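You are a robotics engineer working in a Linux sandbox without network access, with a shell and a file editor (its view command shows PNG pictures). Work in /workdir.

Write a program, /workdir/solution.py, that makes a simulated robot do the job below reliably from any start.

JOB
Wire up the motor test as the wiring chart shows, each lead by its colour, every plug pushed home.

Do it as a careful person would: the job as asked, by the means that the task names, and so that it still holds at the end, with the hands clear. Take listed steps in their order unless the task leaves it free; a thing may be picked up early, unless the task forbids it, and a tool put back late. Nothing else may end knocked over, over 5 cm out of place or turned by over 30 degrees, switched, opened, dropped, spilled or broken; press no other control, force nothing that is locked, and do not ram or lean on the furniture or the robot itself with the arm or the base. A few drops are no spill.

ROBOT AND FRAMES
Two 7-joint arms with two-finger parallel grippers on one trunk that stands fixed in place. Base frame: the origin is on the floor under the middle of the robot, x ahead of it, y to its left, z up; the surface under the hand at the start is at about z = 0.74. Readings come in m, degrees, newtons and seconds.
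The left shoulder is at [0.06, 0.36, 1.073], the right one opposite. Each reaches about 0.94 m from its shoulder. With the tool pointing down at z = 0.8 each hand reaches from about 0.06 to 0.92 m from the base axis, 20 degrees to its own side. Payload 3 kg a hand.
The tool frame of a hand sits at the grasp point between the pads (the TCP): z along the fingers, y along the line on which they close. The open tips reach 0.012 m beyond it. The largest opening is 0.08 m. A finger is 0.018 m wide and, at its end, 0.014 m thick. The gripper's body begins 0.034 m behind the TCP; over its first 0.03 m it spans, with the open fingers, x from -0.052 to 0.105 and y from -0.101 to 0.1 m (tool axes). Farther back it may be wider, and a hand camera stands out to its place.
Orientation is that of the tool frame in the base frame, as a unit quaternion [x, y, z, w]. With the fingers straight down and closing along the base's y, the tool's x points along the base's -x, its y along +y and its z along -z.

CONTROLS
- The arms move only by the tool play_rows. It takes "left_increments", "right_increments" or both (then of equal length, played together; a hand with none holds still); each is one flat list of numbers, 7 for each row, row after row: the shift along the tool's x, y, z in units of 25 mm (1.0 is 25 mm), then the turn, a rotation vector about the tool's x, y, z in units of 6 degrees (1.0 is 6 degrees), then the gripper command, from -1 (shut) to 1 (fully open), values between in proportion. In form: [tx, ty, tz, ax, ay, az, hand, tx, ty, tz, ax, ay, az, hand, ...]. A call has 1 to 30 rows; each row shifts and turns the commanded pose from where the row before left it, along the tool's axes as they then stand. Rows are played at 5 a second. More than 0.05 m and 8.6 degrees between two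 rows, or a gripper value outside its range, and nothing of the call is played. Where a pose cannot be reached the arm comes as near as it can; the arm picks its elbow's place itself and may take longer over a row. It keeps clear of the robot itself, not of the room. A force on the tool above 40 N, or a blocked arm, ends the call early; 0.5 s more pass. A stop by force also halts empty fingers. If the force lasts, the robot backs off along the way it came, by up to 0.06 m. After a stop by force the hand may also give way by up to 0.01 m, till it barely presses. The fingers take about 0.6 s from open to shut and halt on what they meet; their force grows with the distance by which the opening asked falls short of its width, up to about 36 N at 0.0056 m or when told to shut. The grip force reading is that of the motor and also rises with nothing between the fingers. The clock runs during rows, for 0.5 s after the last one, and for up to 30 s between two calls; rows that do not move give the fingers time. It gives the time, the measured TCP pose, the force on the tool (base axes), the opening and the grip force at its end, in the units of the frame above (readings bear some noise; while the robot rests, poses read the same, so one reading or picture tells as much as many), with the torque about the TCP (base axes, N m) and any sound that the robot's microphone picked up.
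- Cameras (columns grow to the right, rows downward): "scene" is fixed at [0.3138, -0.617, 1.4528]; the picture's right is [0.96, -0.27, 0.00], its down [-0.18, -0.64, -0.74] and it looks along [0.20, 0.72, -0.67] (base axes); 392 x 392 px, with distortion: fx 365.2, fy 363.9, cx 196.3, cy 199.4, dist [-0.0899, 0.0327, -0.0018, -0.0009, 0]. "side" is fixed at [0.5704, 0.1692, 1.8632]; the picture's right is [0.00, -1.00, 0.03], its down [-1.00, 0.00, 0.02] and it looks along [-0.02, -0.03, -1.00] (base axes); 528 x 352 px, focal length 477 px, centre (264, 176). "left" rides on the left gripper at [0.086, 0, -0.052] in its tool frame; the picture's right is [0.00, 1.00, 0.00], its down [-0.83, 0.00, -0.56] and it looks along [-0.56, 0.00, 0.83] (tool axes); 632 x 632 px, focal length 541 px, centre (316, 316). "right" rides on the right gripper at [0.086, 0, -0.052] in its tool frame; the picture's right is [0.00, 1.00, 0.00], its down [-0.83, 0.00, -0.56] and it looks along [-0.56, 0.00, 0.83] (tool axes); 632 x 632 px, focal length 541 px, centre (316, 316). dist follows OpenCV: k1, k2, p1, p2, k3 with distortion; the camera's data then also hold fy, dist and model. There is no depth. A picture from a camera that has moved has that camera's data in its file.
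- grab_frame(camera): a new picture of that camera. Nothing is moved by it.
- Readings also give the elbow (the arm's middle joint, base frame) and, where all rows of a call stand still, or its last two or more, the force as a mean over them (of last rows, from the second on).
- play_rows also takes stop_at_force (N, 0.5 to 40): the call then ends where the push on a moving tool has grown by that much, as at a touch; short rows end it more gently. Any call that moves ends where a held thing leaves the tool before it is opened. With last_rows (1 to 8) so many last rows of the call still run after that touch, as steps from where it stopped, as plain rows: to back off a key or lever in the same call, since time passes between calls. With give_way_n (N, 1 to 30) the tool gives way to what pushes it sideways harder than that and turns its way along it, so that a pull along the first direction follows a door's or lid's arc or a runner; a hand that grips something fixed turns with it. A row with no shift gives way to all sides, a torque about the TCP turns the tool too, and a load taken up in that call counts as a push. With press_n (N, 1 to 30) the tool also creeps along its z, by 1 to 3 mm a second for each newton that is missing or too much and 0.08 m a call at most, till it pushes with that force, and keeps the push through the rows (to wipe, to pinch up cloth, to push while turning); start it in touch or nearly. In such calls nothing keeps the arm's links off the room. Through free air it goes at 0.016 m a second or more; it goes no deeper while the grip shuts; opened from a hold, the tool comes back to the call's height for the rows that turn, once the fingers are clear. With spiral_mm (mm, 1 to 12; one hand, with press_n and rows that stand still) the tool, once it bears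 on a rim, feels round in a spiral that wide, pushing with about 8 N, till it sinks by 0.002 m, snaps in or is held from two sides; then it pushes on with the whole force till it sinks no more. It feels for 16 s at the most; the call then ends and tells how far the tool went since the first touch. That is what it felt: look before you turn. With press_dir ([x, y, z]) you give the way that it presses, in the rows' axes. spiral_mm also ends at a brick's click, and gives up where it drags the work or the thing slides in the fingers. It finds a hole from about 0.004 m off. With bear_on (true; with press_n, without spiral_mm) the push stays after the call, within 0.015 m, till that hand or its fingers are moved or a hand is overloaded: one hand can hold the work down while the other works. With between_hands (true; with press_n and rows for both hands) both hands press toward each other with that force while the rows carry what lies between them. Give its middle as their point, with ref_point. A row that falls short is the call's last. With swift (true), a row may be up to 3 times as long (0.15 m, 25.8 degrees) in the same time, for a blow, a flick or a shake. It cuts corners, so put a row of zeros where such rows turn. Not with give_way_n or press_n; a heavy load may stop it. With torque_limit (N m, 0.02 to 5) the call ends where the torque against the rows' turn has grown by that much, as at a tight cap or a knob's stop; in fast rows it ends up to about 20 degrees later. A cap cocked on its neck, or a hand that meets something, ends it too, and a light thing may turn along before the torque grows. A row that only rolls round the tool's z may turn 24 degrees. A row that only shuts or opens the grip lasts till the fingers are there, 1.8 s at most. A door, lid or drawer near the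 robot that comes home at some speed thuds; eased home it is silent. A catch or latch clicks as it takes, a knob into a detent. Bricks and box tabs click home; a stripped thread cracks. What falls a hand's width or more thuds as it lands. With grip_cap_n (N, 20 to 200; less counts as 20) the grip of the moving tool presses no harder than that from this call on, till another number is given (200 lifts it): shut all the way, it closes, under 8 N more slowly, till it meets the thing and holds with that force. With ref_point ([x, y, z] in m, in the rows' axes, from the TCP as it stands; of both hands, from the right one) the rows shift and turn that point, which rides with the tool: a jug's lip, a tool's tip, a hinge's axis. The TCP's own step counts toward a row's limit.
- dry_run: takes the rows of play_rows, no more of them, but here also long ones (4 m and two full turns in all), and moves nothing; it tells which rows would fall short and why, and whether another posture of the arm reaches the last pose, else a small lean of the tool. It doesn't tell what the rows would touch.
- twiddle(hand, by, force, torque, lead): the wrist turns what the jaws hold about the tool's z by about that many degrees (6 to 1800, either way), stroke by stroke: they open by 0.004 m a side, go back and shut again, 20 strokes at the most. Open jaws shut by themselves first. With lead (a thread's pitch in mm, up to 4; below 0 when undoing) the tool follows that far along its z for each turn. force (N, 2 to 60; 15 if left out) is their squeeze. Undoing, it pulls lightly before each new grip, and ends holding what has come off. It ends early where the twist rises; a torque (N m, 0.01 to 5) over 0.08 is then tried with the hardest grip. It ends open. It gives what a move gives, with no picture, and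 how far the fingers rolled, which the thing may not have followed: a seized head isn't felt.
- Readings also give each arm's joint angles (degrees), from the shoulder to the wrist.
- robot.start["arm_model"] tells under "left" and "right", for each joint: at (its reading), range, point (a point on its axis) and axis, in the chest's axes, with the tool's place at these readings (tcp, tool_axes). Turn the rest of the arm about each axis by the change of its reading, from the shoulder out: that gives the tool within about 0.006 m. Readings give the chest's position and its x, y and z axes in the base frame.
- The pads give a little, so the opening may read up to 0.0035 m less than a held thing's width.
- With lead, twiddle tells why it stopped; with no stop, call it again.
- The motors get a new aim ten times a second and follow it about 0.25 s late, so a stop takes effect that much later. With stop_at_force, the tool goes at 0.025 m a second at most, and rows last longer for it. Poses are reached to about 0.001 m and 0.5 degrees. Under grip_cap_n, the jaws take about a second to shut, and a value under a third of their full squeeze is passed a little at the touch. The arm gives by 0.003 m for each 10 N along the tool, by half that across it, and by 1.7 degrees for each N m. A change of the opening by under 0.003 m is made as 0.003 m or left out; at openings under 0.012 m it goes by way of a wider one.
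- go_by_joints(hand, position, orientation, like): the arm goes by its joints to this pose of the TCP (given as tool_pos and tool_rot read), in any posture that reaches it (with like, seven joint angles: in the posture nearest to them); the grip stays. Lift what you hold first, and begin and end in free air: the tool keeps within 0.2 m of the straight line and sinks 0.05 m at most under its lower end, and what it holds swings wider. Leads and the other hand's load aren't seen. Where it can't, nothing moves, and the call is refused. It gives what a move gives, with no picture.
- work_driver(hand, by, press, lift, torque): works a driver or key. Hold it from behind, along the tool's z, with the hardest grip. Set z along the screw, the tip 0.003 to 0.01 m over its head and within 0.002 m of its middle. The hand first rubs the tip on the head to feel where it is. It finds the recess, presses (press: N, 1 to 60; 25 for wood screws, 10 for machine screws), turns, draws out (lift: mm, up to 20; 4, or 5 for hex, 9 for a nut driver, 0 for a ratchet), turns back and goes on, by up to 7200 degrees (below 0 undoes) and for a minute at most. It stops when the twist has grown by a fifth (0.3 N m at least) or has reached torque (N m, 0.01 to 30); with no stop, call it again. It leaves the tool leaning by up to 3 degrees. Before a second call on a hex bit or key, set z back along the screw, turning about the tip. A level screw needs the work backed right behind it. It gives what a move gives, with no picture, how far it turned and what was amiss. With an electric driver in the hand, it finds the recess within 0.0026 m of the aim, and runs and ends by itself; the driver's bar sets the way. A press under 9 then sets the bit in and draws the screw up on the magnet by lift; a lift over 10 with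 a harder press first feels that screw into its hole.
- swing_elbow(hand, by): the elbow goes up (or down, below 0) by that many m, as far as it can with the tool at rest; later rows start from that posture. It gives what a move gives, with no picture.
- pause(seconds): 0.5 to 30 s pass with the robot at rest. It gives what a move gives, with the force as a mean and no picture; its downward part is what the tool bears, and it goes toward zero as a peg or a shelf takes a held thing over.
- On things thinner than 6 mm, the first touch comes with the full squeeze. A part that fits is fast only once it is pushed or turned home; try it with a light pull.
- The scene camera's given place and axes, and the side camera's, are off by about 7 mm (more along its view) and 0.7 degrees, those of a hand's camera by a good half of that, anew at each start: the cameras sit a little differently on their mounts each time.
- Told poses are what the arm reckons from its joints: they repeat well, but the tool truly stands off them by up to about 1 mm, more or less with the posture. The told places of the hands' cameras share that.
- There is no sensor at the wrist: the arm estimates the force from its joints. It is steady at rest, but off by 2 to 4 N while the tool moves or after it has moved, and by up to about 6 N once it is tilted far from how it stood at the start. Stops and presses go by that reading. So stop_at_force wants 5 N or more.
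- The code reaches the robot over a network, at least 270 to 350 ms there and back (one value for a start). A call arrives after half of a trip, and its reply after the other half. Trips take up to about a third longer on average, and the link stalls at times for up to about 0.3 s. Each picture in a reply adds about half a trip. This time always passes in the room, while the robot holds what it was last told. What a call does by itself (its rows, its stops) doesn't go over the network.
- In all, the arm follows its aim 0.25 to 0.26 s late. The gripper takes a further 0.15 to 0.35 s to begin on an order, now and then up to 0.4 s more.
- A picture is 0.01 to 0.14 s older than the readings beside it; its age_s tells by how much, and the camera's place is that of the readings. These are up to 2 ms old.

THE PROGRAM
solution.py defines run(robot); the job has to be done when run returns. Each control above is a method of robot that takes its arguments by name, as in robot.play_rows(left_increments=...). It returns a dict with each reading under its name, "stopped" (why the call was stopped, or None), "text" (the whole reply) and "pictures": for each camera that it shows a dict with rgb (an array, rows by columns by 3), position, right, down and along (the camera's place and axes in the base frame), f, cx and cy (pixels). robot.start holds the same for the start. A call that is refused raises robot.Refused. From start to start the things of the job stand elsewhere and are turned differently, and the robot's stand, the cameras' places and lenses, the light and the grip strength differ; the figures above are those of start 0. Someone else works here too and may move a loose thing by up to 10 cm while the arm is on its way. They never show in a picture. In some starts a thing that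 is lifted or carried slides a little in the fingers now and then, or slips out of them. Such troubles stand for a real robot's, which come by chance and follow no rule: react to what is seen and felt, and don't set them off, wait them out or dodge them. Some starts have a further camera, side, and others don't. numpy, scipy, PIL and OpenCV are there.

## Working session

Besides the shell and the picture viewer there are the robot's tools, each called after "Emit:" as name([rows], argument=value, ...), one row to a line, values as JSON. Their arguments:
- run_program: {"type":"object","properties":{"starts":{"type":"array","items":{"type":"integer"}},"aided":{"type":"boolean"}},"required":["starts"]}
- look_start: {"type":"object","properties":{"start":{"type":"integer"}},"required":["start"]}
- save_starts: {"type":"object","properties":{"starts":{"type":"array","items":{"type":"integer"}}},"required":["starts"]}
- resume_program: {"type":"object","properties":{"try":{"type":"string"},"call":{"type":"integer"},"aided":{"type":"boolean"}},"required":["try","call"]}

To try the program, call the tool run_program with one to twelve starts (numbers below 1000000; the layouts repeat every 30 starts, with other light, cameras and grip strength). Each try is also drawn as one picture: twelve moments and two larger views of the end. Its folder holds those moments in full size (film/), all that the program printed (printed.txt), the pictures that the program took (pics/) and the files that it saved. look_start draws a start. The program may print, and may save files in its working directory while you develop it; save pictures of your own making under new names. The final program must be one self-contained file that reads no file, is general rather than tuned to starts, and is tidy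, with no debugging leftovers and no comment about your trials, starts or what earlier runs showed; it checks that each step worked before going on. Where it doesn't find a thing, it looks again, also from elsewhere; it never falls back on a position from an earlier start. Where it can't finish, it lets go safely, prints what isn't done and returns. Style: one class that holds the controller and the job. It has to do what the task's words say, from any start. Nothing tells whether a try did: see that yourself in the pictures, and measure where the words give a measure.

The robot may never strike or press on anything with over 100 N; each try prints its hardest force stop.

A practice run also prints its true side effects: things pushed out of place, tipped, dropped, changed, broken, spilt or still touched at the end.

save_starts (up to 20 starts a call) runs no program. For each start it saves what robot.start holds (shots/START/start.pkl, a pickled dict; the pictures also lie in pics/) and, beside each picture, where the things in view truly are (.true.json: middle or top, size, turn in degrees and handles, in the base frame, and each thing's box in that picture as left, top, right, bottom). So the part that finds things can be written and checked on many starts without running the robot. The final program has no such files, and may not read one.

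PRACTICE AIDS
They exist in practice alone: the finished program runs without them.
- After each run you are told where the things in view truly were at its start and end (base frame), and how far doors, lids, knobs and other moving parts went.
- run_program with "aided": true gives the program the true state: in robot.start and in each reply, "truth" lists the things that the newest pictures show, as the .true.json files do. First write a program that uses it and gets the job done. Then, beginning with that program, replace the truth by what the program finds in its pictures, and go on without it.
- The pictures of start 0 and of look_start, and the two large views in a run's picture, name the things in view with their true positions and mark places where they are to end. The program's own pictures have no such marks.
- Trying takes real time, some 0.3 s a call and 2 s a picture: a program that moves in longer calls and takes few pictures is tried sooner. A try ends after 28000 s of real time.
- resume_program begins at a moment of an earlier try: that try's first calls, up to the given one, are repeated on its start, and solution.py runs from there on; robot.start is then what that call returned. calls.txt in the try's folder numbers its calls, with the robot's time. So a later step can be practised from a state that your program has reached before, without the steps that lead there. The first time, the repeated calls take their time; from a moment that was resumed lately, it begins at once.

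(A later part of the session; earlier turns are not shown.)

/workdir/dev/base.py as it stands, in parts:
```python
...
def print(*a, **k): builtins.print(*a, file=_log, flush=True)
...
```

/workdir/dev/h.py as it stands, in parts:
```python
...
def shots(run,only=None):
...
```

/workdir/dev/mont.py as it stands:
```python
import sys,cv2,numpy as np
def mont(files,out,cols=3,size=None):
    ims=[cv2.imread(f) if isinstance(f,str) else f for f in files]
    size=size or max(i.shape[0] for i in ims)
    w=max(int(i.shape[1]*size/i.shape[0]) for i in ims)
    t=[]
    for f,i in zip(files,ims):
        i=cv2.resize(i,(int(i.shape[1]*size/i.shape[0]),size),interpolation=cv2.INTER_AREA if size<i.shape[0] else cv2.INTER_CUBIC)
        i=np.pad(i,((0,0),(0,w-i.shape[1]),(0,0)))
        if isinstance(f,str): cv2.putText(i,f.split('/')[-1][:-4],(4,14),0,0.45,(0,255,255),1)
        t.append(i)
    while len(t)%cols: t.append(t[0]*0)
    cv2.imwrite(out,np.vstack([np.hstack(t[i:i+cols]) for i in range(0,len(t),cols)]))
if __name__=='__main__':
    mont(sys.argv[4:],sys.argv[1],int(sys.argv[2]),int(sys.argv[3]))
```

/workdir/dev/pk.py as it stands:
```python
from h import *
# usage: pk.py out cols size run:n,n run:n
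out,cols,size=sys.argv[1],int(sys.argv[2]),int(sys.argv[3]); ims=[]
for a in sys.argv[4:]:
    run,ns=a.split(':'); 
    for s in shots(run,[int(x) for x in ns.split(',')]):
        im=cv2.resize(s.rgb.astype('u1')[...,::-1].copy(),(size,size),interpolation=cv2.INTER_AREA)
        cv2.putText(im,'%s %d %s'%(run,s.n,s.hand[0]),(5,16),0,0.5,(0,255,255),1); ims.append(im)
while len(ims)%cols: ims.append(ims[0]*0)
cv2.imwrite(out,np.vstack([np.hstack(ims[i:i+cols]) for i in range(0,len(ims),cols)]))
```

Emit:
run_program(starts=[14,28,0,1,4,7,12,13,2,3,5,6], aided=true)

```text
start 14: the program did not end by itself; ended at 139 s after 61 calls; force stops 0; side effects: mt green lead b is still touched; picture: runs/036_start14/film.png
truly, at the start (base frame, m): red lead middle [0.741, 0.33, 0.742]; red plug middle [0.608, 0.324, 0.746], turned -79.0 degrees; red plug middle [0.615, 0.284, 0.746], turned -79.0 degrees; yellow lead middle [0.777, -0.487, 0.742]; yellow plug middle [0.675, -0.4, 0.746], turned -122.0 degrees; yellow plug middle [0.653, -0.434, 0.746], turned -122.0 degrees; blue lead middle [0.552, 0.351, 0.742]; blue plug middle [0.444, 0.429, 0.746], turned -117.0 degrees; blue plug middle [0.425, 0.394, 0.746], turned -117.0 degrees; black lead middle [0.554, -0.225, 0.742]; black plug middle [0.426, -0.193, 0.746], turned -56.0 degrees; black plug middle [0.448, -0.227, 0.746], turned -56.0 degrees; green lead middle [0.731, 0.202, 0.742]; green plug middle [0.603, 0.242, 0.746], turned -98.0 degrees; green plug middle [0.597, 0.201, 0.746], turned -98.0 degrees; purple lead middle [0.584, -0.434, 0.742]
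truly, at the end (base frame, m): red lead middle [0.741, 0.33, 0.742]; yellow lead middle [0.777, -0.487, 0.742]; yellow plug middle [0.675, -0.4, 0.746], turned -122.0 degrees; yellow plug middle [0.653, -0.434, 0.746], turned -122.0 degrees; blue lead middle [0.552, 0.351, 0.742]; blue plug middle [0.425, 0.394, 0.746], turned -117.0 degrees; black lead middle [0.554, -0.225, 0.742]; black plug middle [0.426, -0.193, 0.746], turned -56.0 degrees; black plug middle [0.448, -0.227, 0.746], turned -56.0 degrees; green lead middle [0.485, 0.193, 0.854]; green plug middle [0.478, 0.111, 1.024], turned 168.0 degrees; purple lead middle [0.584, -0.434, 0.742]; purple plug middle [0.472, -0.36, 0.746], turned -115.0 degrees; purple plug middle [0.455, -0.396, 0.746], turned -115.0 degrees; motor stand middle [0.564, 0.051, 0.779], turned -92.0 degrees; voltmeter middle [0.558, -0.157, 0.767], turned -89.0 degrees

start 28: the program did not end by itself; ended at 186 s after 73 calls; force stops 0; side effects: mt green lead a is still touched; picture: runs/036_start28/film.png
truly, at the start (base frame, m): red lead middle [0.586, 0.288, 0.744]; red plug middle [0.476, 0.363, 0.746], turned -115.0 degrees; red plug middle [0.457, 0.328, 0.746], turned -117.0 degrees; yellow lead middle [0.783, -0.449, 0.742]; yellow plug middle [0.673, -0.371, 0.746], turned -117.0 degrees; yellow plug middle [0.655, -0.407, 0.746], turned -117.0 degrees; blue lead middle [0.781, 0.402, 0.742]; blue plug middle [0.66, 0.46, 0.746], turned -107.0 degrees; blue plug middle [0.649, 0.421, 0.746], turned -107.0 degrees; black lead middle [0.604, -0.212, 0.743]; black plug middle [0.471, -0.19, 0.746], turned -92.0 degrees; black plug middle [0.471, -0.231, 0.746], turned -91.0 degrees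; green lead middle [0.556, 0.274, 0.742]; green plug middle [0.434, 0.218, 0.746], turned -60.0 degrees; green plug middle [0.456, 0.184, 0.746], turned -57.0 degrees; purple lead middle [0.645, -0.277, 0.742]
truly, at the end (base frame, m): red lead middle [0.603, 0.335, 0.742]; red plug middle [0.476, 0.366, 0.746], turned -102.0 degrees; red plug middle [0.468, 0.334, 0.746], turned -82.0 degrees; yellow lead middle [0.783, -0.449, 0.742]; yellow plug middle [0.673, -0.371, 0.746], turned -117.0 degrees; yellow plug middle [0.655, -0.407, 0.746], turned -117.0 degrees; blue lead middle [0.781, 0.402, 0.742]; blue plug middle [0.66, 0.46, 0.746], turned -107.0 degrees; blue plug middle [0.649, 0.421, 0.746], turned -107.0 degrees; black lead middle [0.604, -0.214, 0.743]; black plug middle [0.473, -0.212, 0.746], turned -80.0 degrees; black plug middle [0.471, -0.231, 0.746], turned -91.0 degrees; green lead middle [0.513, -0.239, 0.848]; green plug middle [0.469, -0.194, 1.025], turned 139.0 degrees; green plug middle [0.41, -0.342, 0.746], turned -52.0 degrees; purple lead middle [0.645, -0.277, 0.742]

start 0: the simulator could not run this start; take another

start 1: the simulator could not run this start; take another

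start 4: the program ran to its end; ended at 1472 s after 584 calls; force stops 0; side effects: none; picture: runs/036_start4/film.png
truly, at the start (base frame, m): red lead middle [0.596, 0.24, 0.742]; red plug middle [0.48, 0.307, 0.746], turned -111.0 degrees; red plug middle [0.465, 0.269, 0.746], turned -112.0 degrees; yellow lead middle [0.641, -0.294, 0.742]; yellow plug middle [0.513, -0.246, 0.746], turned -85.0 degrees; yellow plug middle [0.516, -0.286, 0.746], turned -85.0 degrees; blue lead middle [0.643, 0.436, 0.743]; blue plug middle [0.542, 0.524, 0.746], turned -124.0 degrees; blue plug middle [0.521, 0.49, 0.746], turned -118.0 degrees; black lead middle [0.602, -0.12, 0.742]; black plug middle [0.467, -0.147, 0.746], turned -58.0 degrees; black plug middle [0.489, -0.182, 0.746], turned -58.0 degrees; green lead middle [0.674, 0.422, 0.744]; green plug middle [0.544, 0.389, 0.746], turned -68.0 degrees; green plug middle [0.557, 0.353, 0.746], turned -63.0 degrees; purple lead middle [0.786, -0.223, 0.742]
truly, at the end (base frame, m): red lead middle [0.654, 0.143, 0.826]; red plug middle [0.723, 0.185, 0.821], turned 138.0 degrees; red plug middle [0.733, 0.091, 0.801], turned 67.0 degrees; yellow lead middle [0.674, 0.027, 0.849]; yellow plug middle [0.735, 0.043, 0.801], turned -43.0 degrees; yellow plug middle [0.734, -0.089, 0.801], turned 84.0 degrees; blue lead middle [0.628, -0.028, 0.818]; blue plug middle [0.74, -0.034, 0.801], turned -103.0 degrees; blue plug middle [0.645, 0.061, 0.783], turned 119.0 degrees; black lead middle [0.62, 0.235, 0.822]; black plug middle [0.64, 0.251, 0.783], turned -16.0 degrees; black plug middle [0.729, 0.254, 0.821], turned -43.0 degrees; green lead middle [0.524, -0.051, 0.789]; green plug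 middle [0.585, 0.06, 0.783], turned 99.0 degrees; green plug middle [0.564, -0.08, 0.801], turned -138.0 degrees; purple lead middle [0.536, 0.095, 0.792]
All plugs are home as the chart shows.

start 7: the program did not end by itself; ended at 93 s after 34 calls; force stops 0; side effects: mt green lead a is still touched; picture: runs/036_start7/film.png
truly, at the start (base frame, m): red lead middle [0.596, 0.38, 0.742]; red plug middle [0.468, 0.339, 0.746], turned -64.0 degrees; red plug middle [0.486, 0.303, 0.746], turned -64.0 degrees; yellow lead middle [0.692, -0.356, 0.743]; yellow plug middle [0.558, -0.34, 0.746], turned -87.0 degrees; yellow plug middle [0.56, -0.38, 0.746], turned -87.0 degrees; blue lead middle [0.627, 0.456, 0.742]; blue plug middle [0.494, 0.427, 0.746], turned -61.0 degrees; blue plug middle [0.514, 0.393, 0.746], turned -61.0 degrees; black lead middle [0.618, -0.284, 0.742]; black plug middle [0.498, -0.223, 0.746], turned -108.0 degrees; black plug middle [0.485, -0.261, 0.746], turned -108.0 degrees; green lead middle [0.609, 0.149, 0.742]; green plug middle [0.504, 0.233, 0.746], turned -120.0 degrees; green plug middle [0.484, 0.198, 0.746], turned -120.0 degrees; purple lead middle [0.78, -0.344, 0.743]
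truly, at the end (base frame, m): red lead middle [0.596, 0.38, 0.742]; red plug middle [0.468, 0.339, 0.746], turned -64.0 degrees; red plug middle [0.486, 0.303, 0.746], turned -64.0 degrees; yellow lead middle [0.692, -0.356, 0.743]; yellow plug middle [0.558, -0.34, 0.746], turned -87.0 degrees; yellow plug middle [0.56, -0.38, 0.746], turned -87.0 degrees; blue lead middle [0.627, 0.456, 0.742]; blue plug middle [0.494, 0.427, 0.746], turned -61.0 degrees; blue plug middle [0.514, 0.393, 0.746], turned -61.0 degrees; black lead middle [0.618, -0.284, 0.742]; black plug middle [0.498, -0.223, 0.746], turned -108.0 degrees; black plug middle [0.485, -0.261, 0.746], turned -108.0 degrees; green lead middle [0.614, 0.291, 1.1]; green plug middle [0.586, 0.288, 1.311], turned -70.0 degrees; green plug middle [0.614, 0.285, 0.858], turned 63.0 degrees; purple lead middle [0.78, -0.344, 0.743]

start 12: the program ran to its end; ended at 1957 s after 738 calls; force stops 0; side effects: none; picture: runs/036_start12/film.png
truly, at the start (base frame, m): red lead middle [0.581, 0.373, 0.742]; red plug middle [0.447, 0.382, 0.746], turned -85.0 degrees; red plug middle [0.45, 0.342, 0.746], turned -85.0 degrees; yellow lead middle [0.781, -0.349, 0.742]; yellow plug middle [0.648, -0.328, 0.746], turned -90.0 degrees; yellow plug middle [0.648, -0.368, 0.746], turned -90.0 degrees; blue lead middle [0.711, 0.42, 0.742]; blue plug middle [0.582, 0.454, 0.746], turned -97.0 degrees; blue plug middle [0.577, 0.414, 0.746], turned -93.0 degrees; black lead middle [0.599, -0.246, 0.746]; black plug middle [0.476, -0.198, 0.746], turned -103.0 degrees; black plug middle [0.467, -0.238, 0.746], turned -103.0 degrees; green lead middle [0.547, 0.189, 0.771]; green plug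 middle [0.426, 0.188, 0.746], turned -85.0 degrees; green plug middle [0.429, 0.147, 0.746], turned -85.0 degrees; purple lead middle [0.664, -0.228, 0.742]
truly, at the end (base frame, m): red lead middle [0.682, 0.097, 0.819]; red plug middle [0.698, 0.13, 0.821], turned 83.0 degrees; red plug middle [0.695, 0.044, 0.801], turned -32.0 degrees; yellow lead middle [0.615, -0.06, 0.811]; yellow plug middle [0.695, -0.004, 0.801], turned -88.0 degrees; yellow plug middle [0.679, -0.13, 0.801], turned 85.0 degrees; blue lead middle [0.58, -0.097, 0.811]; blue plug middle [0.674, -0.074, 0.801], turned 174.0 degrees; blue plug middle [0.592, 0.011, 0.783], turned 163.0 degrees; black lead middle [0.597, 0.182, 0.808]; black plug middle [0.687, 0.199, 0.821], turned 156.0 degrees; black plug middle [0.589, 0.201, 0.783], turned -75.0 degrees; green lead middle [0.459, -0.049, 0.792]; green plug middle [0.485, -0.128, 0.801], turned -40.0 degrees; green plug middle [0.532, 0.01, 0.783], turned -36.0 degrees; purple lead middle [0.528, -0.12, 0.778]
Not done: no purple plug in stand C.

start 13: the program did not end by itself; ended at 129 s after 56 calls; force stops 0; side effects: none; picture: runs/036_start13/film.png
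truly, at the start (base frame, m): red lead middle [0.592, 0.308, 0.742]; red plug middle [0.457, 0.322, 0.746], turned -82.0 degrees; red plug middle [0.463, 0.281, 0.746], turned -82.0 degrees; yellow lead middle [0.768, -0.493, 0.742]; yellow plug middle [0.675, -0.396, 0.746], turned -128.0 degrees; yellow plug middle [0.651, -0.427, 0.746], turned -128.0 degrees; blue lead middle [0.652, 0.389, 0.742]; blue plug middle [0.518, 0.374, 0.746], turned -75.0 degrees; blue plug middle [0.529, 0.336, 0.746], turned -75.0 degrees; black lead middle [0.601, -0.2, 0.77]; black plug middle [0.496, -0.212, 0.746], turned -86.0 degrees; black plug middle [0.499, -0.252, 0.746], turned -86.0 degrees; green lead middle [0.609, 0.185, 0.742]; green plug middle [0.502, 0.193, 0.746], turned -125.0 degrees; green plug middle [0.479, 0.16, 0.746], turned -125.0 degrees; purple lead middle [0.673, -0.293, 0.742]
truly, at the end (base frame, m): red lead middle [0.592, 0.308, 0.742]; red plug middle [0.457, 0.322, 0.746], turned -82.0 degrees; red plug middle [0.463, 0.281, 0.746], turned -82.0 degrees; yellow lead middle [0.768, -0.493, 0.742]; yellow plug middle [0.675, -0.396, 0.746], turned -128.0 degrees; yellow plug middle [0.651, -0.427, 0.746], turned -128.0 degrees; blue lead middle [0.652, 0.389, 0.742]; blue plug middle [0.518, 0.374, 0.746], turned -75.0 degrees; blue plug middle [0.529, 0.336, 0.746], turned -75.0 degrees; black lead middle [0.601, -0.2, 0.77]; black plug middle [0.496, -0.212, 0.746], turned -86.0 degrees; black plug middle [0.499, -0.252, 0.746], turned -86.0 degrees; green lead middle [0.366, 0.015, 0.743]; green plug middle [0.421, -0.104, 0.746], turned -45.0 degrees; green plug middle [0.431, 0.173, 0.746], turned 113.0 degrees; purple lead middle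 [0.673, -0.293, 0.742]

start 2: the program ran to its end; ended at 1452 s after 540 calls; force stops 0; side effects: none; picture: runs/036_start2/film.png
truly, at the start (base frame, m): red lead middle [0.844, 0.317, 0.743]; red plug middle [0.725, 0.366, 0.746], turned -116.0 degrees; red plug middle [0.708, 0.33, 0.746], turned -115.0 degrees; yellow lead middle [0.661, -0.34, 0.743]; yellow plug middle [0.531, -0.376, 0.746], turned -64.0 degrees; yellow plug middle [0.549, -0.412, 0.746], turned -67.0 degrees; blue lead middle [0.614, 0.292, 0.742]; blue plug middle [0.485, 0.327, 0.746], turned -97.0 degrees; blue plug middle [0.48, 0.287, 0.746], turned -97.0 degrees; black lead middle [0.587, -0.191, 0.742]; black plug middle [0.484, -0.105, 0.746], turned -121.0 degrees; black plug middle [0.463, -0.14, 0.746], turned -121.0 degrees; green lead middle [0.755, 0.297, 0.743]; green plug middle [0.62, 0.295, 0.746], turned -82.0 degrees; green plug middle [0.628, 0.256, 0.746], turned -78.0 degrees; purple lead middle [0.721, -0.309, 0.745]
truly, at the end (base frame, m): red lead middle [0.709, 0.093, 0.832]; red plug middle [0.737, 0.138, 0.821], turned 91.0 degrees; red plug middle [0.745, 0.044, 0.801], turned 24.0 degrees; yellow lead middle [0.67, -0.078, 0.817]; yellow plug middle [0.749, -0.136, 0.801], turned -85.0 degrees; yellow plug middle [0.745, -0.004, 0.801], turned 101.0 degrees; blue lead middle [0.639, -0.04, 0.798]; blue plug middle [0.646, 0.012, 0.783], turned 158.0 degrees; blue plug middle [0.741, -0.08, 0.801], turned -171.0 degrees; black lead middle [0.681, 0.202, 0.822]; black plug middle [0.729, 0.208, 0.821], turned 85.0 degrees; black plug middle [0.65, 0.202, 0.783], turned -178.0 degrees; green lead middle [0.519, -0.04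, 0.783]; green plug middle [0.586, 0.014, 0.783], turned 97.0 degrees; green plug middle [0.568, -0.113, 0.801], turned -91.0 degrees; purple lead middle [0.543, 0.094, 0.785]
All plugs are home as the chart shows.

start 3: the simulator could not run this start; take another

start 5: the simulator could not run this start; take another

start 6: the program ran to its end; ended at 1547 s after 610 calls; force stops 1, the hardest at 40 N; side effects: none; picture: runs/036_start6/film.png
truly, at the start (base frame, m): red lead middle [0.696, 0.452, 0.742]; red plug middle [0.568, 0.493, 0.746], turned -99.0 degrees; red plug middle [0.562, 0.453, 0.746], turned -99.0 degrees; yellow lead middle [0.584, -0.304, 0.742]; yellow plug middle [0.454, -0.273, 0.746], turned -95.0 degrees; yellow plug middle [0.45, -0.313, 0.746], turned -95.0 degrees; blue lead middle [0.557, 0.562, 0.742]; blue plug middle [0.424, 0.582, 0.746], turned -90.0 degrees; blue plug middle [0.424, 0.542, 0.746], turned -90.0 degrees; black lead middle [0.672, -0.212, 0.742]; black plug middle [0.583, -0.112, 0.746], turned -130.0 degrees; black plug middle [0.557, -0.143, 0.746], turned -130.0 degrees; green lead middle [0.477, 0.378, 0.742]; green plug middle [0.344, 0.348, 0.746], turned -59.0 degrees; green plug middle [0.365, 0.313, 0.746], turned -59.0 degrees; purple lead middle [0.532, -0.109, 0.745]
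truly, at the end (base frame, m): red lead middle [0.603, 0.241, 0.828]; red plug middle [0.643, 0.145, 0.801], turned 110.0 degrees; red plug middle [0.64, 0.238, 0.821], turned 100.0 degrees; yellow lead middle [0.587, 0.054, 0.815]; yellow plug middle [0.645, -0.03, 0.801], turned 93.0 degrees; yellow plug middle [0.644, 0.097, 0.801], turned -86.0 degrees; blue lead middle [0.453, 0.055, 0.761]; blue plug middle [0.318, 0.186, 0.746], turned 36.0 degrees; blue plug middle [0.547, 0.104, 0.783], turned 171.0 degrees; black lead middle [0.53, 0.279, 0.81]; black plug middle [0.637, 0.308, 0.821], turned 31.0 degrees; black plug middle [0.544, 0.294, 0.783], turned 124.0 degrees; green lead middle [0.424, 0.228, 0.777]; green plug middle [0.374, 0.24, 0.801], turned -34.0 degrees; green plug middle [0.487, 0.103, 0.783], turned 117.0 degrees; purple lead middle [0.511, 0.29, 0.841]
Not done: no blue plug in ammeter NEG; no green plug in voltmeter POS; no purple plug in voltmeter NEG.
```

```bash
cd /workdir; free -m; df -h /workdir | tail -1; for s in 14 28 0 1 7 13 3 5; do echo "== $s"; ls runs/036_start$s 2>/dev/null | tr '\n' ' '; echo; tail -n 3 runs/036_start$s/printed.txt 2>/dev/null | cut -c1-200; tail -n 2 runs/036_start$s/log.txt 2>/dev/null| cut -c1-160; stat -c %y runs/036_start$s/log.txt; done; dmesg 2>/dev/null | tail; cat /sys/fs/cgroup/memory.events /sys/fs/cgroup/memory.max /sys/fs/cgroup/memory.peak 2>/dev/null
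```

```text
               total        used        free      shared  buff/cache   available
Mem:            3984         343        3354          13         519        3641
Swap:              0           0           0
/dev/vda        252G  9.2G   72G  12% /
== 14
calls.txt film film.png log.txt pics printed.txt solution.py tape.pkl 
 59  133 spot [0.4   0.2   0.746] cost 0.2 room 0.113 apart 0.060 anchor 0.273 cramped 0.000
 60  136    move left [0.3548 0.2213 1.22  ] [20.  0.  0.] err [-0.3 -0.2  0.8] F [ 0.7  0.2 -1.4] w 0.0104 q [ 16 -42   7 134   4  88  40]
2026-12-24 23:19:22.568948905 +0000
== 28
calls.txt film film.png log.txt pics printed.txt solution.py tape.pkl 
 72  185    move right [ 0.4696 -0.202   1.0292] [-90.   0.  35.] err [-0.4  0.   1.2] F [ 0.  -1.5  1.3] w 0.0104 q [ 26 -18 -14 148  41  50  75]
 72  185    move left [0.4696 0.0237 1.0875] [-90.   0. -75.] err [-1.5  0.4  0.1] F [-0.1  0.7 -2.3] w 0.0256 q [  21   -8    3  141   95   62 -131]
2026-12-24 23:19:59.016950443 +0000
== 0
log.txt pics printed.txt solution.py tape.pkl 
231  654 ring [ 0.2 -0.2  0. ] 0.34
232  657    move left [0.5896 0.252  0.8124] [-154.    0.   -1.] err [-0.1 -0.1  1. ] F [-1.4  0.1  0.2] w 0.0109 q [   9   25    2  128    0   28 -143]
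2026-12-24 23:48:30.357022624 +0000
== 1
log.txt pics printed.txt solution.py tape.pkl 
215  597    move right [ 0.4655 -0.2015  0.755 ] [-2.  0.  0.] err [ 0.3 -0.1  0.5] F [0.1 0.8 1.4] w 0.0203 q [ 20  24   1 147  -2   9  25]
216  600    fingers right 0 0.0104 32.9
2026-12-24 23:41:54.293005919 +0000
== 7
calls.txt film film.png log.txt pics printed.txt solution.py tape.pkl 
 33   92    swing right [ 0.42 -0.48  1.1 ] [90.  0.  0.] [ -17  -31   -2  145   -1   66 -108] None
 33   92 spot [0.4   0.18  0.746] cost 0.0 room 0.123 apart 0.077 anchor 0.243 cramped 0.000
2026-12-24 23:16:25.648941443 +0000
== 13
calls.txt film film.png log.txt pics printed.txt solution.py tape.pkl 
 54  128    move right [ 0.3646 -0.12    1.1541] [ 0.  0. 22.] err [-1.5 -1.4  0.8] F [-1.6  1.5 -0.6] w 0.044 q [ -2 -23  29 124  19  96  22]
 56  128 box ammeter [(([ 0.737, -0.154]), -6, (1.17)), (([ 0.565, -0.168]), 3, (0.81)), (([ 0.747, -0.123]), -30, (0.46))]
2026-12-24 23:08:44.968922012 +0000
== 3
log.txt pics printed.txt solution.py tape.pkl 
108  319    move left [0.44   0.1432 1.0293] [90.  0. 35.] err [ 0.1  0.2 -0.2] F [ 0.9  1.3 -0.5] w 0.0103 q [ 19 -20   2 151  48  46  78]
108  319    move right [ 0.44   -0.0813  1.0875] [ 90.   0. -75.] err [-1.7  0.1  0.8] F [-0.2 -1.3 -2.5] w 0.0262 q [  20  -17   -3  150   90   67 -131]
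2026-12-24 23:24:54.332962898 +0000
== 5
log.txt pics printed.txt solution.py tape.pkl 
205  580    move left [0.4811 0.118  1.0288] [90.  0. 35.] err [-1.   0.5 -1.5] F [-1.3  0.1  0.3] w 0.0106 q [ 53 -13 -30 144  41  41  83]
205  580    move right [ 0.4811 -0.1068  1.0875] [ 90.   0. -75.] err [-2.1  0.   1. ] F [ 0.6 -2.7  1. ] w 0.0272 q [  16  -11   -4  144   86   71 -131]
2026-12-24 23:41:40.669005344 +0000
```

```bash
cd /workdir/dev; python3 mem.py 036_start4 600 > /tmp/o1.txt; head -1 /tmp/o1.txt
```

```text
base 90.015625calibrate n 12 rss 152 peak 408
find_held n 33 rss 337 peak 592
find_held n 69 rss 544 peak 641
find_held n 154 rss 512 peak 663
find_held n 176 rss 512 peak 686
find_held n 243 rss 552 peak 808
find_held n 257 rss 576 peak 832
find_held n 285 rss 643 peak 880
find_held n 299 rss 631 peak 892
find_held n 358 rss 814 peak 1070
find_held n 372 rss 835 peak 1091
find_held n 393 rss 846 peak 1102
{'calibrate': 1.8, 'develop': 3.6, 'match_box': 10.5, 'occupied': 3.1, 'map_table': 7.0, 'read_chart': 0.3, 'find_plugs': 30.5, 'grasps': 23.8, 'free_spot': 0.6, 'find_held': 51.5, 'cable_over': 0.3} cpu 137.029818881 rss 827.390625
```

```bash
cd /workdir; cat dev/an.sh dev/ev.sh; dev/an.sh 036 150 | head -90
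```

```text
#!/bin/bash
for r in /workdir/runs/$1_start*; do echo "## $(basename $r) pecks $(grep -c peck $r/log.txt) sweeps $(grep -c ' sweep' $r/log.txt) $(grep ' seated' $r/log.txt | tail -1 | grep -o '0\.[0-9]*' | sort | head -2 | tr '\n' ' ')"; grep "SETBACK\|SPRANG\|RUNUP\|SLID\|STOP\|shake\|outward\|REFUSED\|False\|press 30\|Trace\|Error" $r/log.txt | cut -c1-${2:-150}; done
#!/bin/bash
# usage: ev.sh run from to [width]
awk -v a=$2 -v b=$3 '$1+0>=a && $1+0<=b' /workdir/runs/$1/log.txt | grep -E "=====| grasp |SETBACK|SLID|STOP| spot | home |outward|sweep|REFUSED|seated" | sed -E 's/ +/ /g; s/TRUE.*//' | cut -c1-${4:-130}
## 036_start0 pecks 9 sweeps 0 
 21   57 outward {'stand'} 9 [0.5636 0.3363 0.773 ] 0.85
## 036_start1 pecks 12 sweeps 0 
 21   55 outward {'stand', 'supply'} 9 [0.7048 0.2965 0.811 ] 0.85
## 036_start12 pecks 25 sweeps 0 0.93 0.93 
 21   57 outward {'supply', 'stand'} 9 [0.7061 0.2983 0.811 ] 0.85
476 1293 STOP stopped in row 14 (right hand): the force on the tool changed by as much as was asked; the commanded pose now lies on the row's line, as
544 1461 SETBACK no purple plug could be found and taken 
568 1528 SETBACK no purple plug could be found and taken 
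592 1594 SETBACK no purple plug could be found and taken 
632 1691 SETBACK no purple plug could be found and taken 
656 1757 SETBACK no purple plug could be found and taken 
680 1822 SETBACK no purple plug could be found and taken 
720 1918 SETBACK no purple plug could be found and taken 
## 036_start13 pecks 0 sweeps 0 
 21   55 outward {'stand'} 9 [0.6097 0.2263 0.773 ] 0.85
## 036_start14 pecks 0 sweeps 0 
 21   54 outward {'supply'} 9 [0.7137 0.2537 0.811 ] 0.85
## 036_start2 pecks 26 sweeps 3 0.94 0.95 
 53  179 grasp green left [0.4484 0.2741 0.755 ] [-73.   0.   0.] RUNUP 0.04 cost 5.0 score 0.85 [0.4484 0.2741 0.7458] 107 TRUE [([0.586, 0.014, 0.78
143  463 SWING REFUSED left [0.5874 0.2036 0.9675] [-193.5124    0.       -0.3959] it found no way there; nothing moved
162  512 outward {'voltmeter'} 9 [ 0.5981 -0.2013  0.791 ] 0.85
281  830 SETBACK the blue plug did not stay in sight 
## 036_start28 pecks 0 sweeps 0 
 21   58 outward {'stand'} 9 [0.5679 0.2824 0.773 ] 0.85
## 036_start3 pecks 5 sweeps 0 
 21   57 outward {'supply'} 9 [0.715 0.234 0.811] 0.85
## 036_start4 pecks 26 sweeps 0 0.88 0.95 
 21   55 outward {'stand'} 9 [0.6132 0.3357 0.773 ] 0.85
204  535 outward {'ammeter', 'voltmeter'} 9 [ 0.7647 -0.1771  0.791 ] 0.85
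273  736 STOP stopped in row 1 (left hand): the force on the tool changed by as much as was asked; the commanded pose now lies on the row's line, as f
273  736 SETBACK the fingers did not close on the black plug alone 
313  827 outward {'stand'} 9 [0.6141 0.3363 0.773 ] 0.85
## 036_start5 pecks 10 sweeps 2 
108  347 STOP stopped in row 9 (right hand): the force on the tool changed by as much as was asked; the commanded pose now lies on the row's line, as 
## 036_start6 pecks 25 sweeps 0 0.0 0.01 
 89  261 outward {'voltmeter', 'ammeter'} 9 [ 0.6834 -0.1143  0.791 ] 0.85
250  722 STOP stopped in row 8 (left hand): the force on the tool changed by as much as was asked; the commanded pose now lies on the row's line, as f
324  890 STOP stopped in row 8 (left hand): the force on the tool changed by as much as was asked; the commanded pose now lies on the row's line, as f
325  892 STOP stopped in row 2 (left hand): the force on the tool changed by as much as was asked; the commanded pose now lies on the row's line, as f
325  892 SETBACK the fingers did not close on the blue plug alone 
333  909 STOP stopped in row 12 (left hand): the force on the tool changed by as much as was asked; the commanded pose now lies on the row's line, as 
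334  910 STOP stopped in row 2 (left hand): the force on the tool changed by as much as was asked; the commanded pose now lies on the row's line, as f
334  910 SETBACK the fingers did not close on the blue plug alone 
341  924 grasp blue left [0.3197 0.1836 0.7551] [-54.   0.   0.] RUNUP -0.045 cost 11.5 score 0.83 [0.3197 0.1836 0.7459] 126 TRUE [([0.318, 0.186, 0.
342  926 STOP stopped in row 2 (left hand): the force on the tool passed its limit at 40 N (the readings are from after the stop); the commanded pose 
342  926 SETBACK an arm did not get where it was sent 
369  989 STOP stopped in row 12 (left hand): the force on the tool changed by as much as was asked; the commanded pose now lies on the row's line, as 
370  990 STOP stopped in row 2 (left hand): the force on the tool changed by as much as was asked; the commanded pose now lies on the row's line, as f
370  990 SETBACK the fingers did not close on the blue plug alone 
380 1011 STOP stopped in row 6 (left hand): the force on the tool changed by as much as was asked; the commanded pose now lies on the row's line, as f
381 1012 STOP stopped in row 2 (left hand): the force on the tool changed by as much as was asked; the commanded pose now lies on the row's line, as f
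381 1012 SETBACK the fingers did not close on the blue plug alone 
391 1033 STOP stopped in row 6 (left hand): the force on the tool changed by as much as was asked; the commanded pose now lies on the row's line, as f
392 1034 STOP stopped in row 2 (left hand): the force on the tool changed by as much as was asked; the commanded pose now lies on the row's line, as f
392 1034 SETBACK the fingers did not close on the blue plug alone 
565 1432 STOP stopped in row 11 (left hand): the force on the tool changed by as much as was asked; the commanded pose now lies on the row's line, as 
566 1434 STOP stopped in row 2 (left hand): the force on the tool changed by as much as was asked; the commanded pose now lies on the row's line, as f
566 1434 SETBACK the fingers did not close on the blue plug alone 
590 1502 SETBACK the blue plug did not stay in sight 
## 036_start7 pecks 0 sweeps 0 
 21   55 outward {'stand'} 9 [0.6385 0.2822 0.773 ] 0.85
```

```bash
cd /workdir; dev/ev.sh 036_start6 0 700 150 | grep -v STOP; dev/ev.sh 036_start12 380 560 150
```

```text
 15 34 ===== green ['stand D', 'voltmeter POS']
 17 46 grasp green left [0.3674 0.3147 0.755 ] [31. 0. 0.] 0 cost 0.8 score 0.95 [0.3674 0.3147 0.7458] -149 
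 23 60 spot [ 0.32 -0.06 0.746] cost 0.0 room 0.125 apart 0.102 anchor 0.234 cramped 0.000
 45 152 home stand D True [-0. 0.2 13.7] tip_error 1.8
 47 157 ===== green ['voltmeter POS']
 53 171 grasp green right [ 0.3735 -0.0462 0.755 ] [58. 0. 0.] 0 cost 1.7 score 0.83 [ 0.3735 -0.0462 0.7458] -122 
 80 238 home voltmeter POS True [-0.1 0.1 13.7] tip_error 1.8
 82 243 ===== purple ['stand C', 'voltmeter NEG']
 85 251 grasp purple right [ 0.4229 -0.1772 0.7551] [31. 0. 0.] 0 cost 8.0 score 0.97 [ 0.4229 -0.1772 0.7459] -149 
 89 261 outward {'voltmeter', 'ammeter'} 9 [ 0.6834 -0.1143 0.791 ] 0.85
 93 275 spot [ 0.38 -0.24 0.746] cost 0.1 room 0.175 apart 0.065 anchor 0.262 cramped 0.000
 95 310 spot [0.32 0. 0.746] cost 0.0 room 0.127 apart 0.161 anchor 0.247 cramped 0.000
120 362 ===== purple ['stand C', 'voltmeter NEG']
123 381 grasp purple left [0.3241 0.0026 0.7551] [-29. 0. 0.] 0 cost 1.1 score 0.95 [0.3241 0.0026 0.7459] 151 
130 402 spot [0.34 0.1 0.746] cost 0.0 room 0.122 apart 0.072 anchor 0.240 cramped 0.000
154 457 home stand C True [-0.1 -0.3 13.8] tip_error 1.7
156 461 ===== purple ['voltmeter NEG']
161 471 grasp purple left [0.3796 0.167 0.7551] [42. 0. 0.] 0 cost 0.9 score 0.96 [0.3796 0.167 0.7459] -138 
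187 531 home voltmeter NEG True [ 0.5 0. 13.7] tip_error 1.5
189 535 ===== black ['supply NEG', 'stand A']
192 542 grasp black left [ 0.5603 -0.1449 0.755 ] [-43. 0. 0.] 0 cost 3.1 score 0.67 [ 0.5603 -0.1449 0.7458] 137 
199 562 spot [0.34 0.16 0.746] cost 0.0 room 0.122 apart 0.092 anchor 0.244 cramped 0.000
222 656 home stand A True [ 0.1 0.2 14.1] tip_error 1.6
224 660 ===== black ['supply NEG']
248 716 grasp black left [0.4118 0.1549 0.7551] [38. -6. 0.] 0 cost 34.9 score 0.37 [0.4124 0.1542 0.7459] -94 
281 791 home supply NEG True [ 0.3 -0. 13.8] tip_error 1.4
283 796 ===== blue ['ammeter NEG', 'stand B']
286 802 grasp blue left [0.4274 0.542 0.7551] [-0. 0. 0.] 0 cost 1.1 score 0.95 [0.4274 0.542 0.7459] 180 
292 818 spot [0.32 0.06 0.746] cost 0.0 room 0.127 apart 0.066 anchor 0.230 cramped 0.000
315 870 home stand B True [-0.3 -0.2 14.1] tip_error 1.5
317 875 ===== blue ['ammeter NEG']
322 885 grasp blue left [0.3196 0.1831 0.7551] [-54. 0. 0.] 0 cost 1.5 score 0.83 [0.3196 0.1831 0.7459] 126 
325 892 SETBACK the fingers did not close on the blue plug alone 
326 894 ===== blue ['ammeter NEG']
331 903 grasp blue left [0.3195 0.1835 0.7551] [-67. 0. 0.] 0 cost 8.7 score 0.83 [0.3195 0.1835 0.7459] 125 
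334 910 SETBACK the fingers did not close on the blue plug alone 
335 912 ===== blue ['ammeter NEG']
341 924 grasp blue left [0.3197 0.1836 0.7551] [-54. 0. 0.] RUNUP -0.045 cost 11.5 score 0.83 [0.3197 0.1836 0.7459] 126 
342 926 SETBACK an arm did not get where it was sent 
363 967 ===== blue ['ammeter NEG']
367 983 grasp blue left [0.3194 0.1838 0.7551] [-79. 0. 0.] 0 cost 61.4 score 0.83 [0.3194 0.1838 0.7459] 125 
370 990 SETBACK the fingers did not close on the blue plug alone 
371 993 ===== blue ['ammeter NEG']
378 1006 grasp blue left [0.3191 0.1835 0.7552] [-90. 0. 0.] 0 cost 69.0 score 0.83 [0.3191 0.1835 0.746 ] 126 
381 1012 SETBACK the fingers did not close on the blue plug alone 
382 1014 ===== blue ['ammeter NEG']
389 1028 grasp blue left [0.3189 0.1834 0.7552] [-102. 0. 0.] 0 cost 77.3 score 0.85 [0.3189 0.1834 0.746 ] 126 
392 1034 SETBACK the fingers did not close on the blue plug alone 
410 1066 ===== red ['supply POS', 'switch IN']
413 1082 grasp red left [0.5654 0.4526 0.7551] [-9. 0. 0.] 0 cost 1.6 score 0.88 [0.5654 0.4526 0.7459] 171 
419 1097 spot [0.56 0.46 0.746] cost 0.0 room 0.130 apart 0.105 anchor 0.237 cramped 0.000
442 1151 home supply POS True [-0.5 0.1 13.7] tip_error 1.3
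444 1156 ===== red ['switch IN']
449 1166 grasp red left [0.5888 0.4571 0.7553] [-55. 0. 0.] 0 cost 2.6 score 0.70 [0.5888 0.4571 0.7461] 125 
480 1236 home switch IN True [ 0. 0.6 13.6] tip_error 1.0
482 1240 ===== yellow ['switch OUT', 'ammeter POS']
486 1250 grasp yellow right [ 0.4556 -0.2724 0.7551] [-5. 0. 0.] 0 cost 1.3 score 0.90 [ 0.4556 -0.2724 0.7459] 175 
492 1269 spot [ 0.5 -0.22 0.746] cost 0.0 room 0.148 apart 0.200 anchor 0.240 cramped 0.000
519 1324 home ammeter POS True [-0.6 -0.6 13.9] tip_error 1.7
521 1328 ===== yellow ['switch OUT']
526 1340 grasp yellow right [ 0.5801 -0.3028 0.7551] [43. -3. 0.] 0 cost 8.8 score 0.91 [ 0.5797 -0.3071 0.746 ] -101 
558 1412 home switch OUT True [ 0. 0.2 14.6] tip_error 2.1
560 1417 ===== blue ['ammeter NEG']
563 1425 grasp blue left [0.3197 0.1835 0.7551] [-79. 0. 0.] 0 cost 84.7 score 0.83 [0.3197 0.1835 0.7459] 125 
566 1434 SETBACK the fingers did not close on the blue plug alone 
567 1436 ===== blue ['ammeter NEG']
590 1502 SETBACK the blue plug did not stay in sight 
608 1536 seated {'stand D': 0.95, 'voltmeter POS': 0.0, 'stand C': 0.98, 'voltmeter NEG': 0.01, 'stand A': 0.99, 'supply NEG': 0.99, 'stand B': 0.95, 
394 1090 home supply POS True [ 0.8 -0. 13.8] tip_error 1.7
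396 1097 ===== red ['switch IN']
402 1110 grasp red left [0.6197 0.3804 0.755 ] [-83. 0. 0.] 0 cost 1.8 score 0.87 [0.6197 0.3804 0.7458] 97 
432 1183 home switch IN True [-0.1 1.1 13.6] tip_error 1.4
434 1188 ===== yellow ['switch OUT', 'ammeter POS']
438 1198 grasp yellow right [ 0.6529 -0.3683 0.7551] [-1. 0. 0.] 0 cost 3.5 score 1.00 [ 0.6529 -0.3683 0.7459] 179 
444 1216 spot [ 0.62 -0.36 0.746] cost 0.0 room 0.120 apart 1.000 anchor 0.240 cramped 0.000
466 1267 home ammeter POS True [ 0.1 -0.2 14.5] tip_error 1.6
468 1272 ===== yellow ['switch OUT']
474 1286 grasp yellow right [ 0.7206 -0.3983 0.7551] [113. 6. 0.] 0 cost 3.0 score 0.96 [ 0.7197 -0.3986 0.7459] -67 
476 1293 STOP stopped in row 14 (right hand): the force on the tool changed by as much as was asked; the commanded pose now lies on the row's line, as
502 1358 home switch OUT True [ 0.4 0.6 13.4] tip_error 1.3
520 1394 seated {'stand D': 0.96, 'voltmeter POS': 0.96, 'voltmeter NEG': 0.98, 'stand C': 0.0, 'stand A': 0.99, 'supply NEG': 0.98, 'stand B': 0.99, 
520 1394 ===== purple ['stand C']
544 1461 SETBACK no purple plug could be found and taken 
544 1461 ===== purple ['stand C']
```

View /workdir/runs/036_start6/film.png

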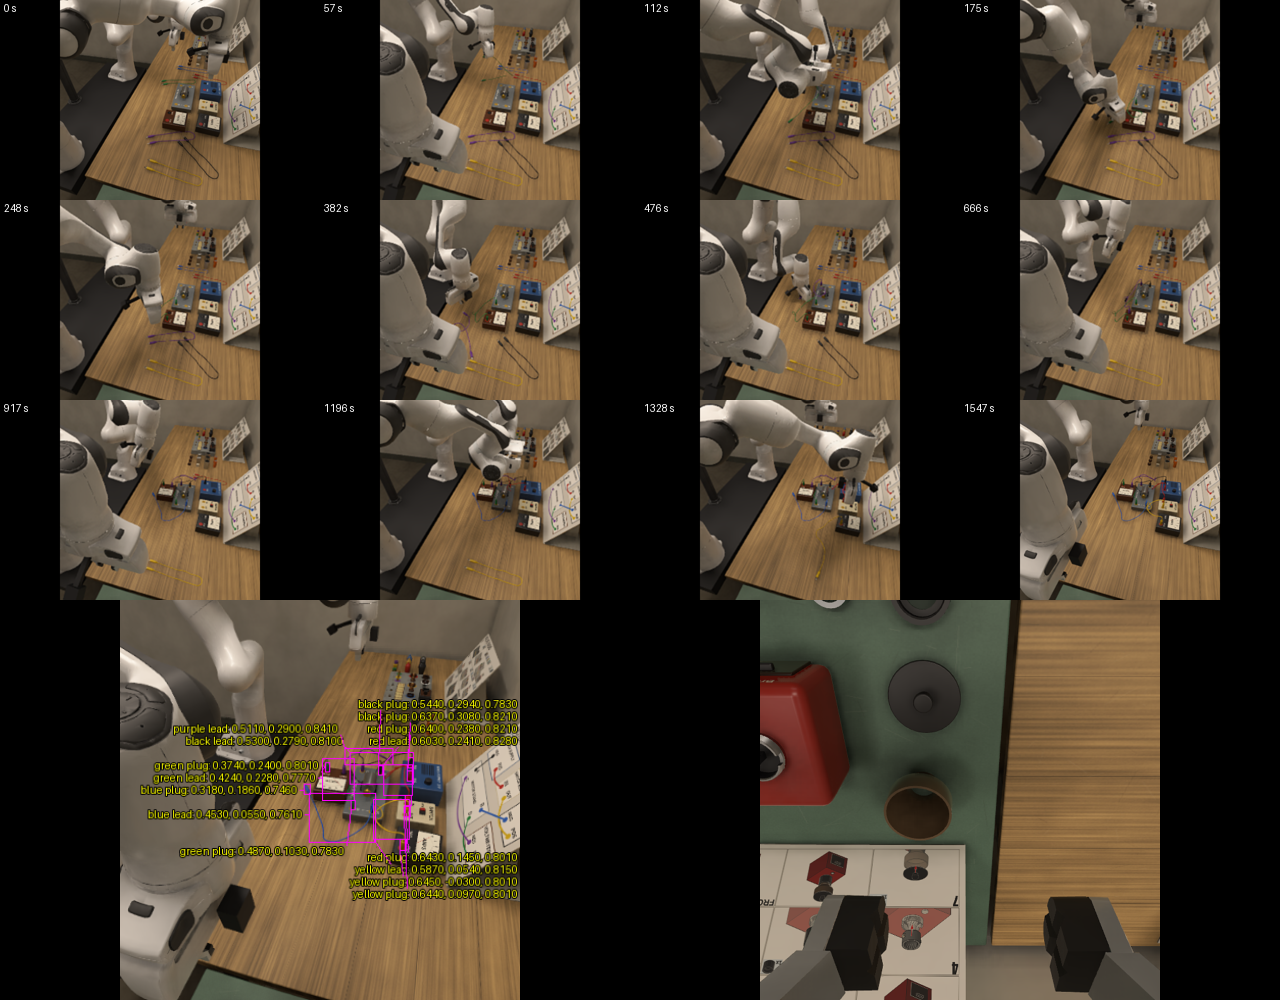

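```bash
cd /workdir; awk '$1+0>=222 && $1+0<=262' runs/036_start6/log.txt | sed -E 's/ +/ /g; s/ q \[.*//' | cut -c1-190 | grep -v "^2[23][0-9] .* move\|^24[0-4] .* move"; grep grab runs/036_start6/calls.txt | awk '$1>215 && $1<275{printf "%d ",$1+1}'
```

```text
222 656 rise 0.00 None
222 656 home stand A True [ 0.1 0.2 14.1] tip_error 1.6
223 658 fingers left 0.024 0.0241 0.1
224 660 ===== black ['supply NEG']
225 666 swing left [0.3182 0.16 1.0511] [ 0. 0. 15.] [ 32 -31 2 150 9 74 29] None
234 683 swing left [0.6382 0.05 1.0511] [ 0. 0. 15.] [24 29 3 78 5 86 26] None
239 692 swing left [0.42 0.48 1.1 ] [-90. 0. 0.] [ -17 -32 -2 145 -1 66 -108] None
240 696 swing right [ 0.3382 -0.4 1.0511] [ 0. 0. 15.] [ -7 -38 0 155 -2 78 -7] None
245 710 swing right [ 0.42 -0.48 1.1 ] [90. 0. 0.] [ -17 -31 -2 145 -1 66 -108] None
246 715 swing left [0.4126 0.1585 0.97 ] [37. 0. 0.] [ 7 -17 23 152 10 44 60] None
247 716 move left [0.4126 0.1585 0.8551] [37. 0. 0.] err [-1.2 -0.2 0.4] F [1.2 1.1 3. ] w 0.0441
248 716 grasp black left [0.4118 0.1549 0.7551] [38. -6. 0.] 0 cost 34.9 score 0.37 [0.4124 0.1542 0.7459] -94 TRUE [([0.412, 0.15, 0.746], -95.0, 90), ([0.544, 0.294, 0.783], 35.0, 0)]
249 719 move left [0.4118 0.1549 0.7901] [38. -6. 0.] err [0.1 0.2 0. ] F [0.1 1.9 1.7] w 0.0441
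250 722 STOP stopped in row 8 (left hand): the force on the tool changed by as much as was asked; the commanded pose now lies on the row's line, as far along as the tool got
250 722 move left [0.4118 0.1549 0.7551] [38. -6. 0.] err [ 0.8 -0.7 1.2] F [0.4 0.5 3.8] w 0.0441
251 724 fingers left 0 0.0114 34.8
252 726 move left [0.4118 0.1549 0.8051] [38. -6. 0.] err [-0.5 0.6 -0.5] F [ 1.1 -0.5 -1. ] w 0.0114
253 729 move left [0.4113 0.1555 0.97 ] [38. 0. 0.] err [-0.2 -0.7 -1.2] F [ 2. -0.9 -3.8] w 0.0113
254 731 swing left [0.4111 0.1548 0.9688] [35. 0. 0.] [ 21 -16 10 152 3 43 63] None
255 735 move left [0.44 0.2716 1.0303] [90. 0. 35.] err [-0.6 -0.1 0.5] F [-0.3 -2.8 -3.5] w 0.0111
255 735 move right [0.44 0.0453 1.0875] [ 90. 0. -75.] err [ 0.2 -0.9 -0.8] F [1.1 0.6 0.6] w 0.0263
256 735 held score 3.47 sides 0.03 face 1.00 front [13.7 0.3 9.6] slant 96.1 TRUE [[9.0, -0.6, 7.3, -37.0, 136]]
257 739 move right [0.4391 0.2401 1.0382] [ 90. 0. -69.] err [0.3 0.7 1.1] F [-0.2 1.5 -0.1] w 0.0263
258 741 fingers right 0 0.0104 34.9
259 744 fingers right 0.026 0.0255 0.1
260 746 move right [0.4391 0.1273 1.0824] [ 90. 0. -69.] err [-0.4 -0.1 0.1] F [-0.7 0.6 1.3] w 0.0255
261 747 move left [0.4403 0.2705 1.0318] [90. 0. 29.] err [ 0.6 0.2 -0.5] F [-0.1 -0.6 -4.6] w 0.0109
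261 747 move right [0.44 0.0443 1.0883] [ 90. 0. -75.] err [-0.6 -0.7 0. ] F [ 1. 1.8 -0.1] w 0.0255
262 747 held score 3.12 sides 0.20 face 0.93 front [16.2 1.7 7.3] slant 102.2 TRUE [[9.6, 0.8, 6.8, -36.0, 134]]
217 228 230 232 234 237 239 243 245 249 257 263 268 275 
```

```bash
cd /workdir; awk '$1+0>=222 && $1+0<=300' runs/036_start6/log.txt | grep "held\|ring" | awk '{print $1}' | tr '\n' ' '; cd dev; python3 - <<'E'
from h import *
print([s.n for s in shots('036_start6') if 222<s.n<330])
E
python3 pk.py ../v/a.png 3 420 036_start6:227,248,256,262,267,274
```

```text
256 262 267 274 274 276 276 295 300 [227, 229, 231, 233, 236, 238, 242, 244, 248, 256, 262, 267, 274, 276, 286, 295, 300, 308, 310, 320, 322, 328]
```

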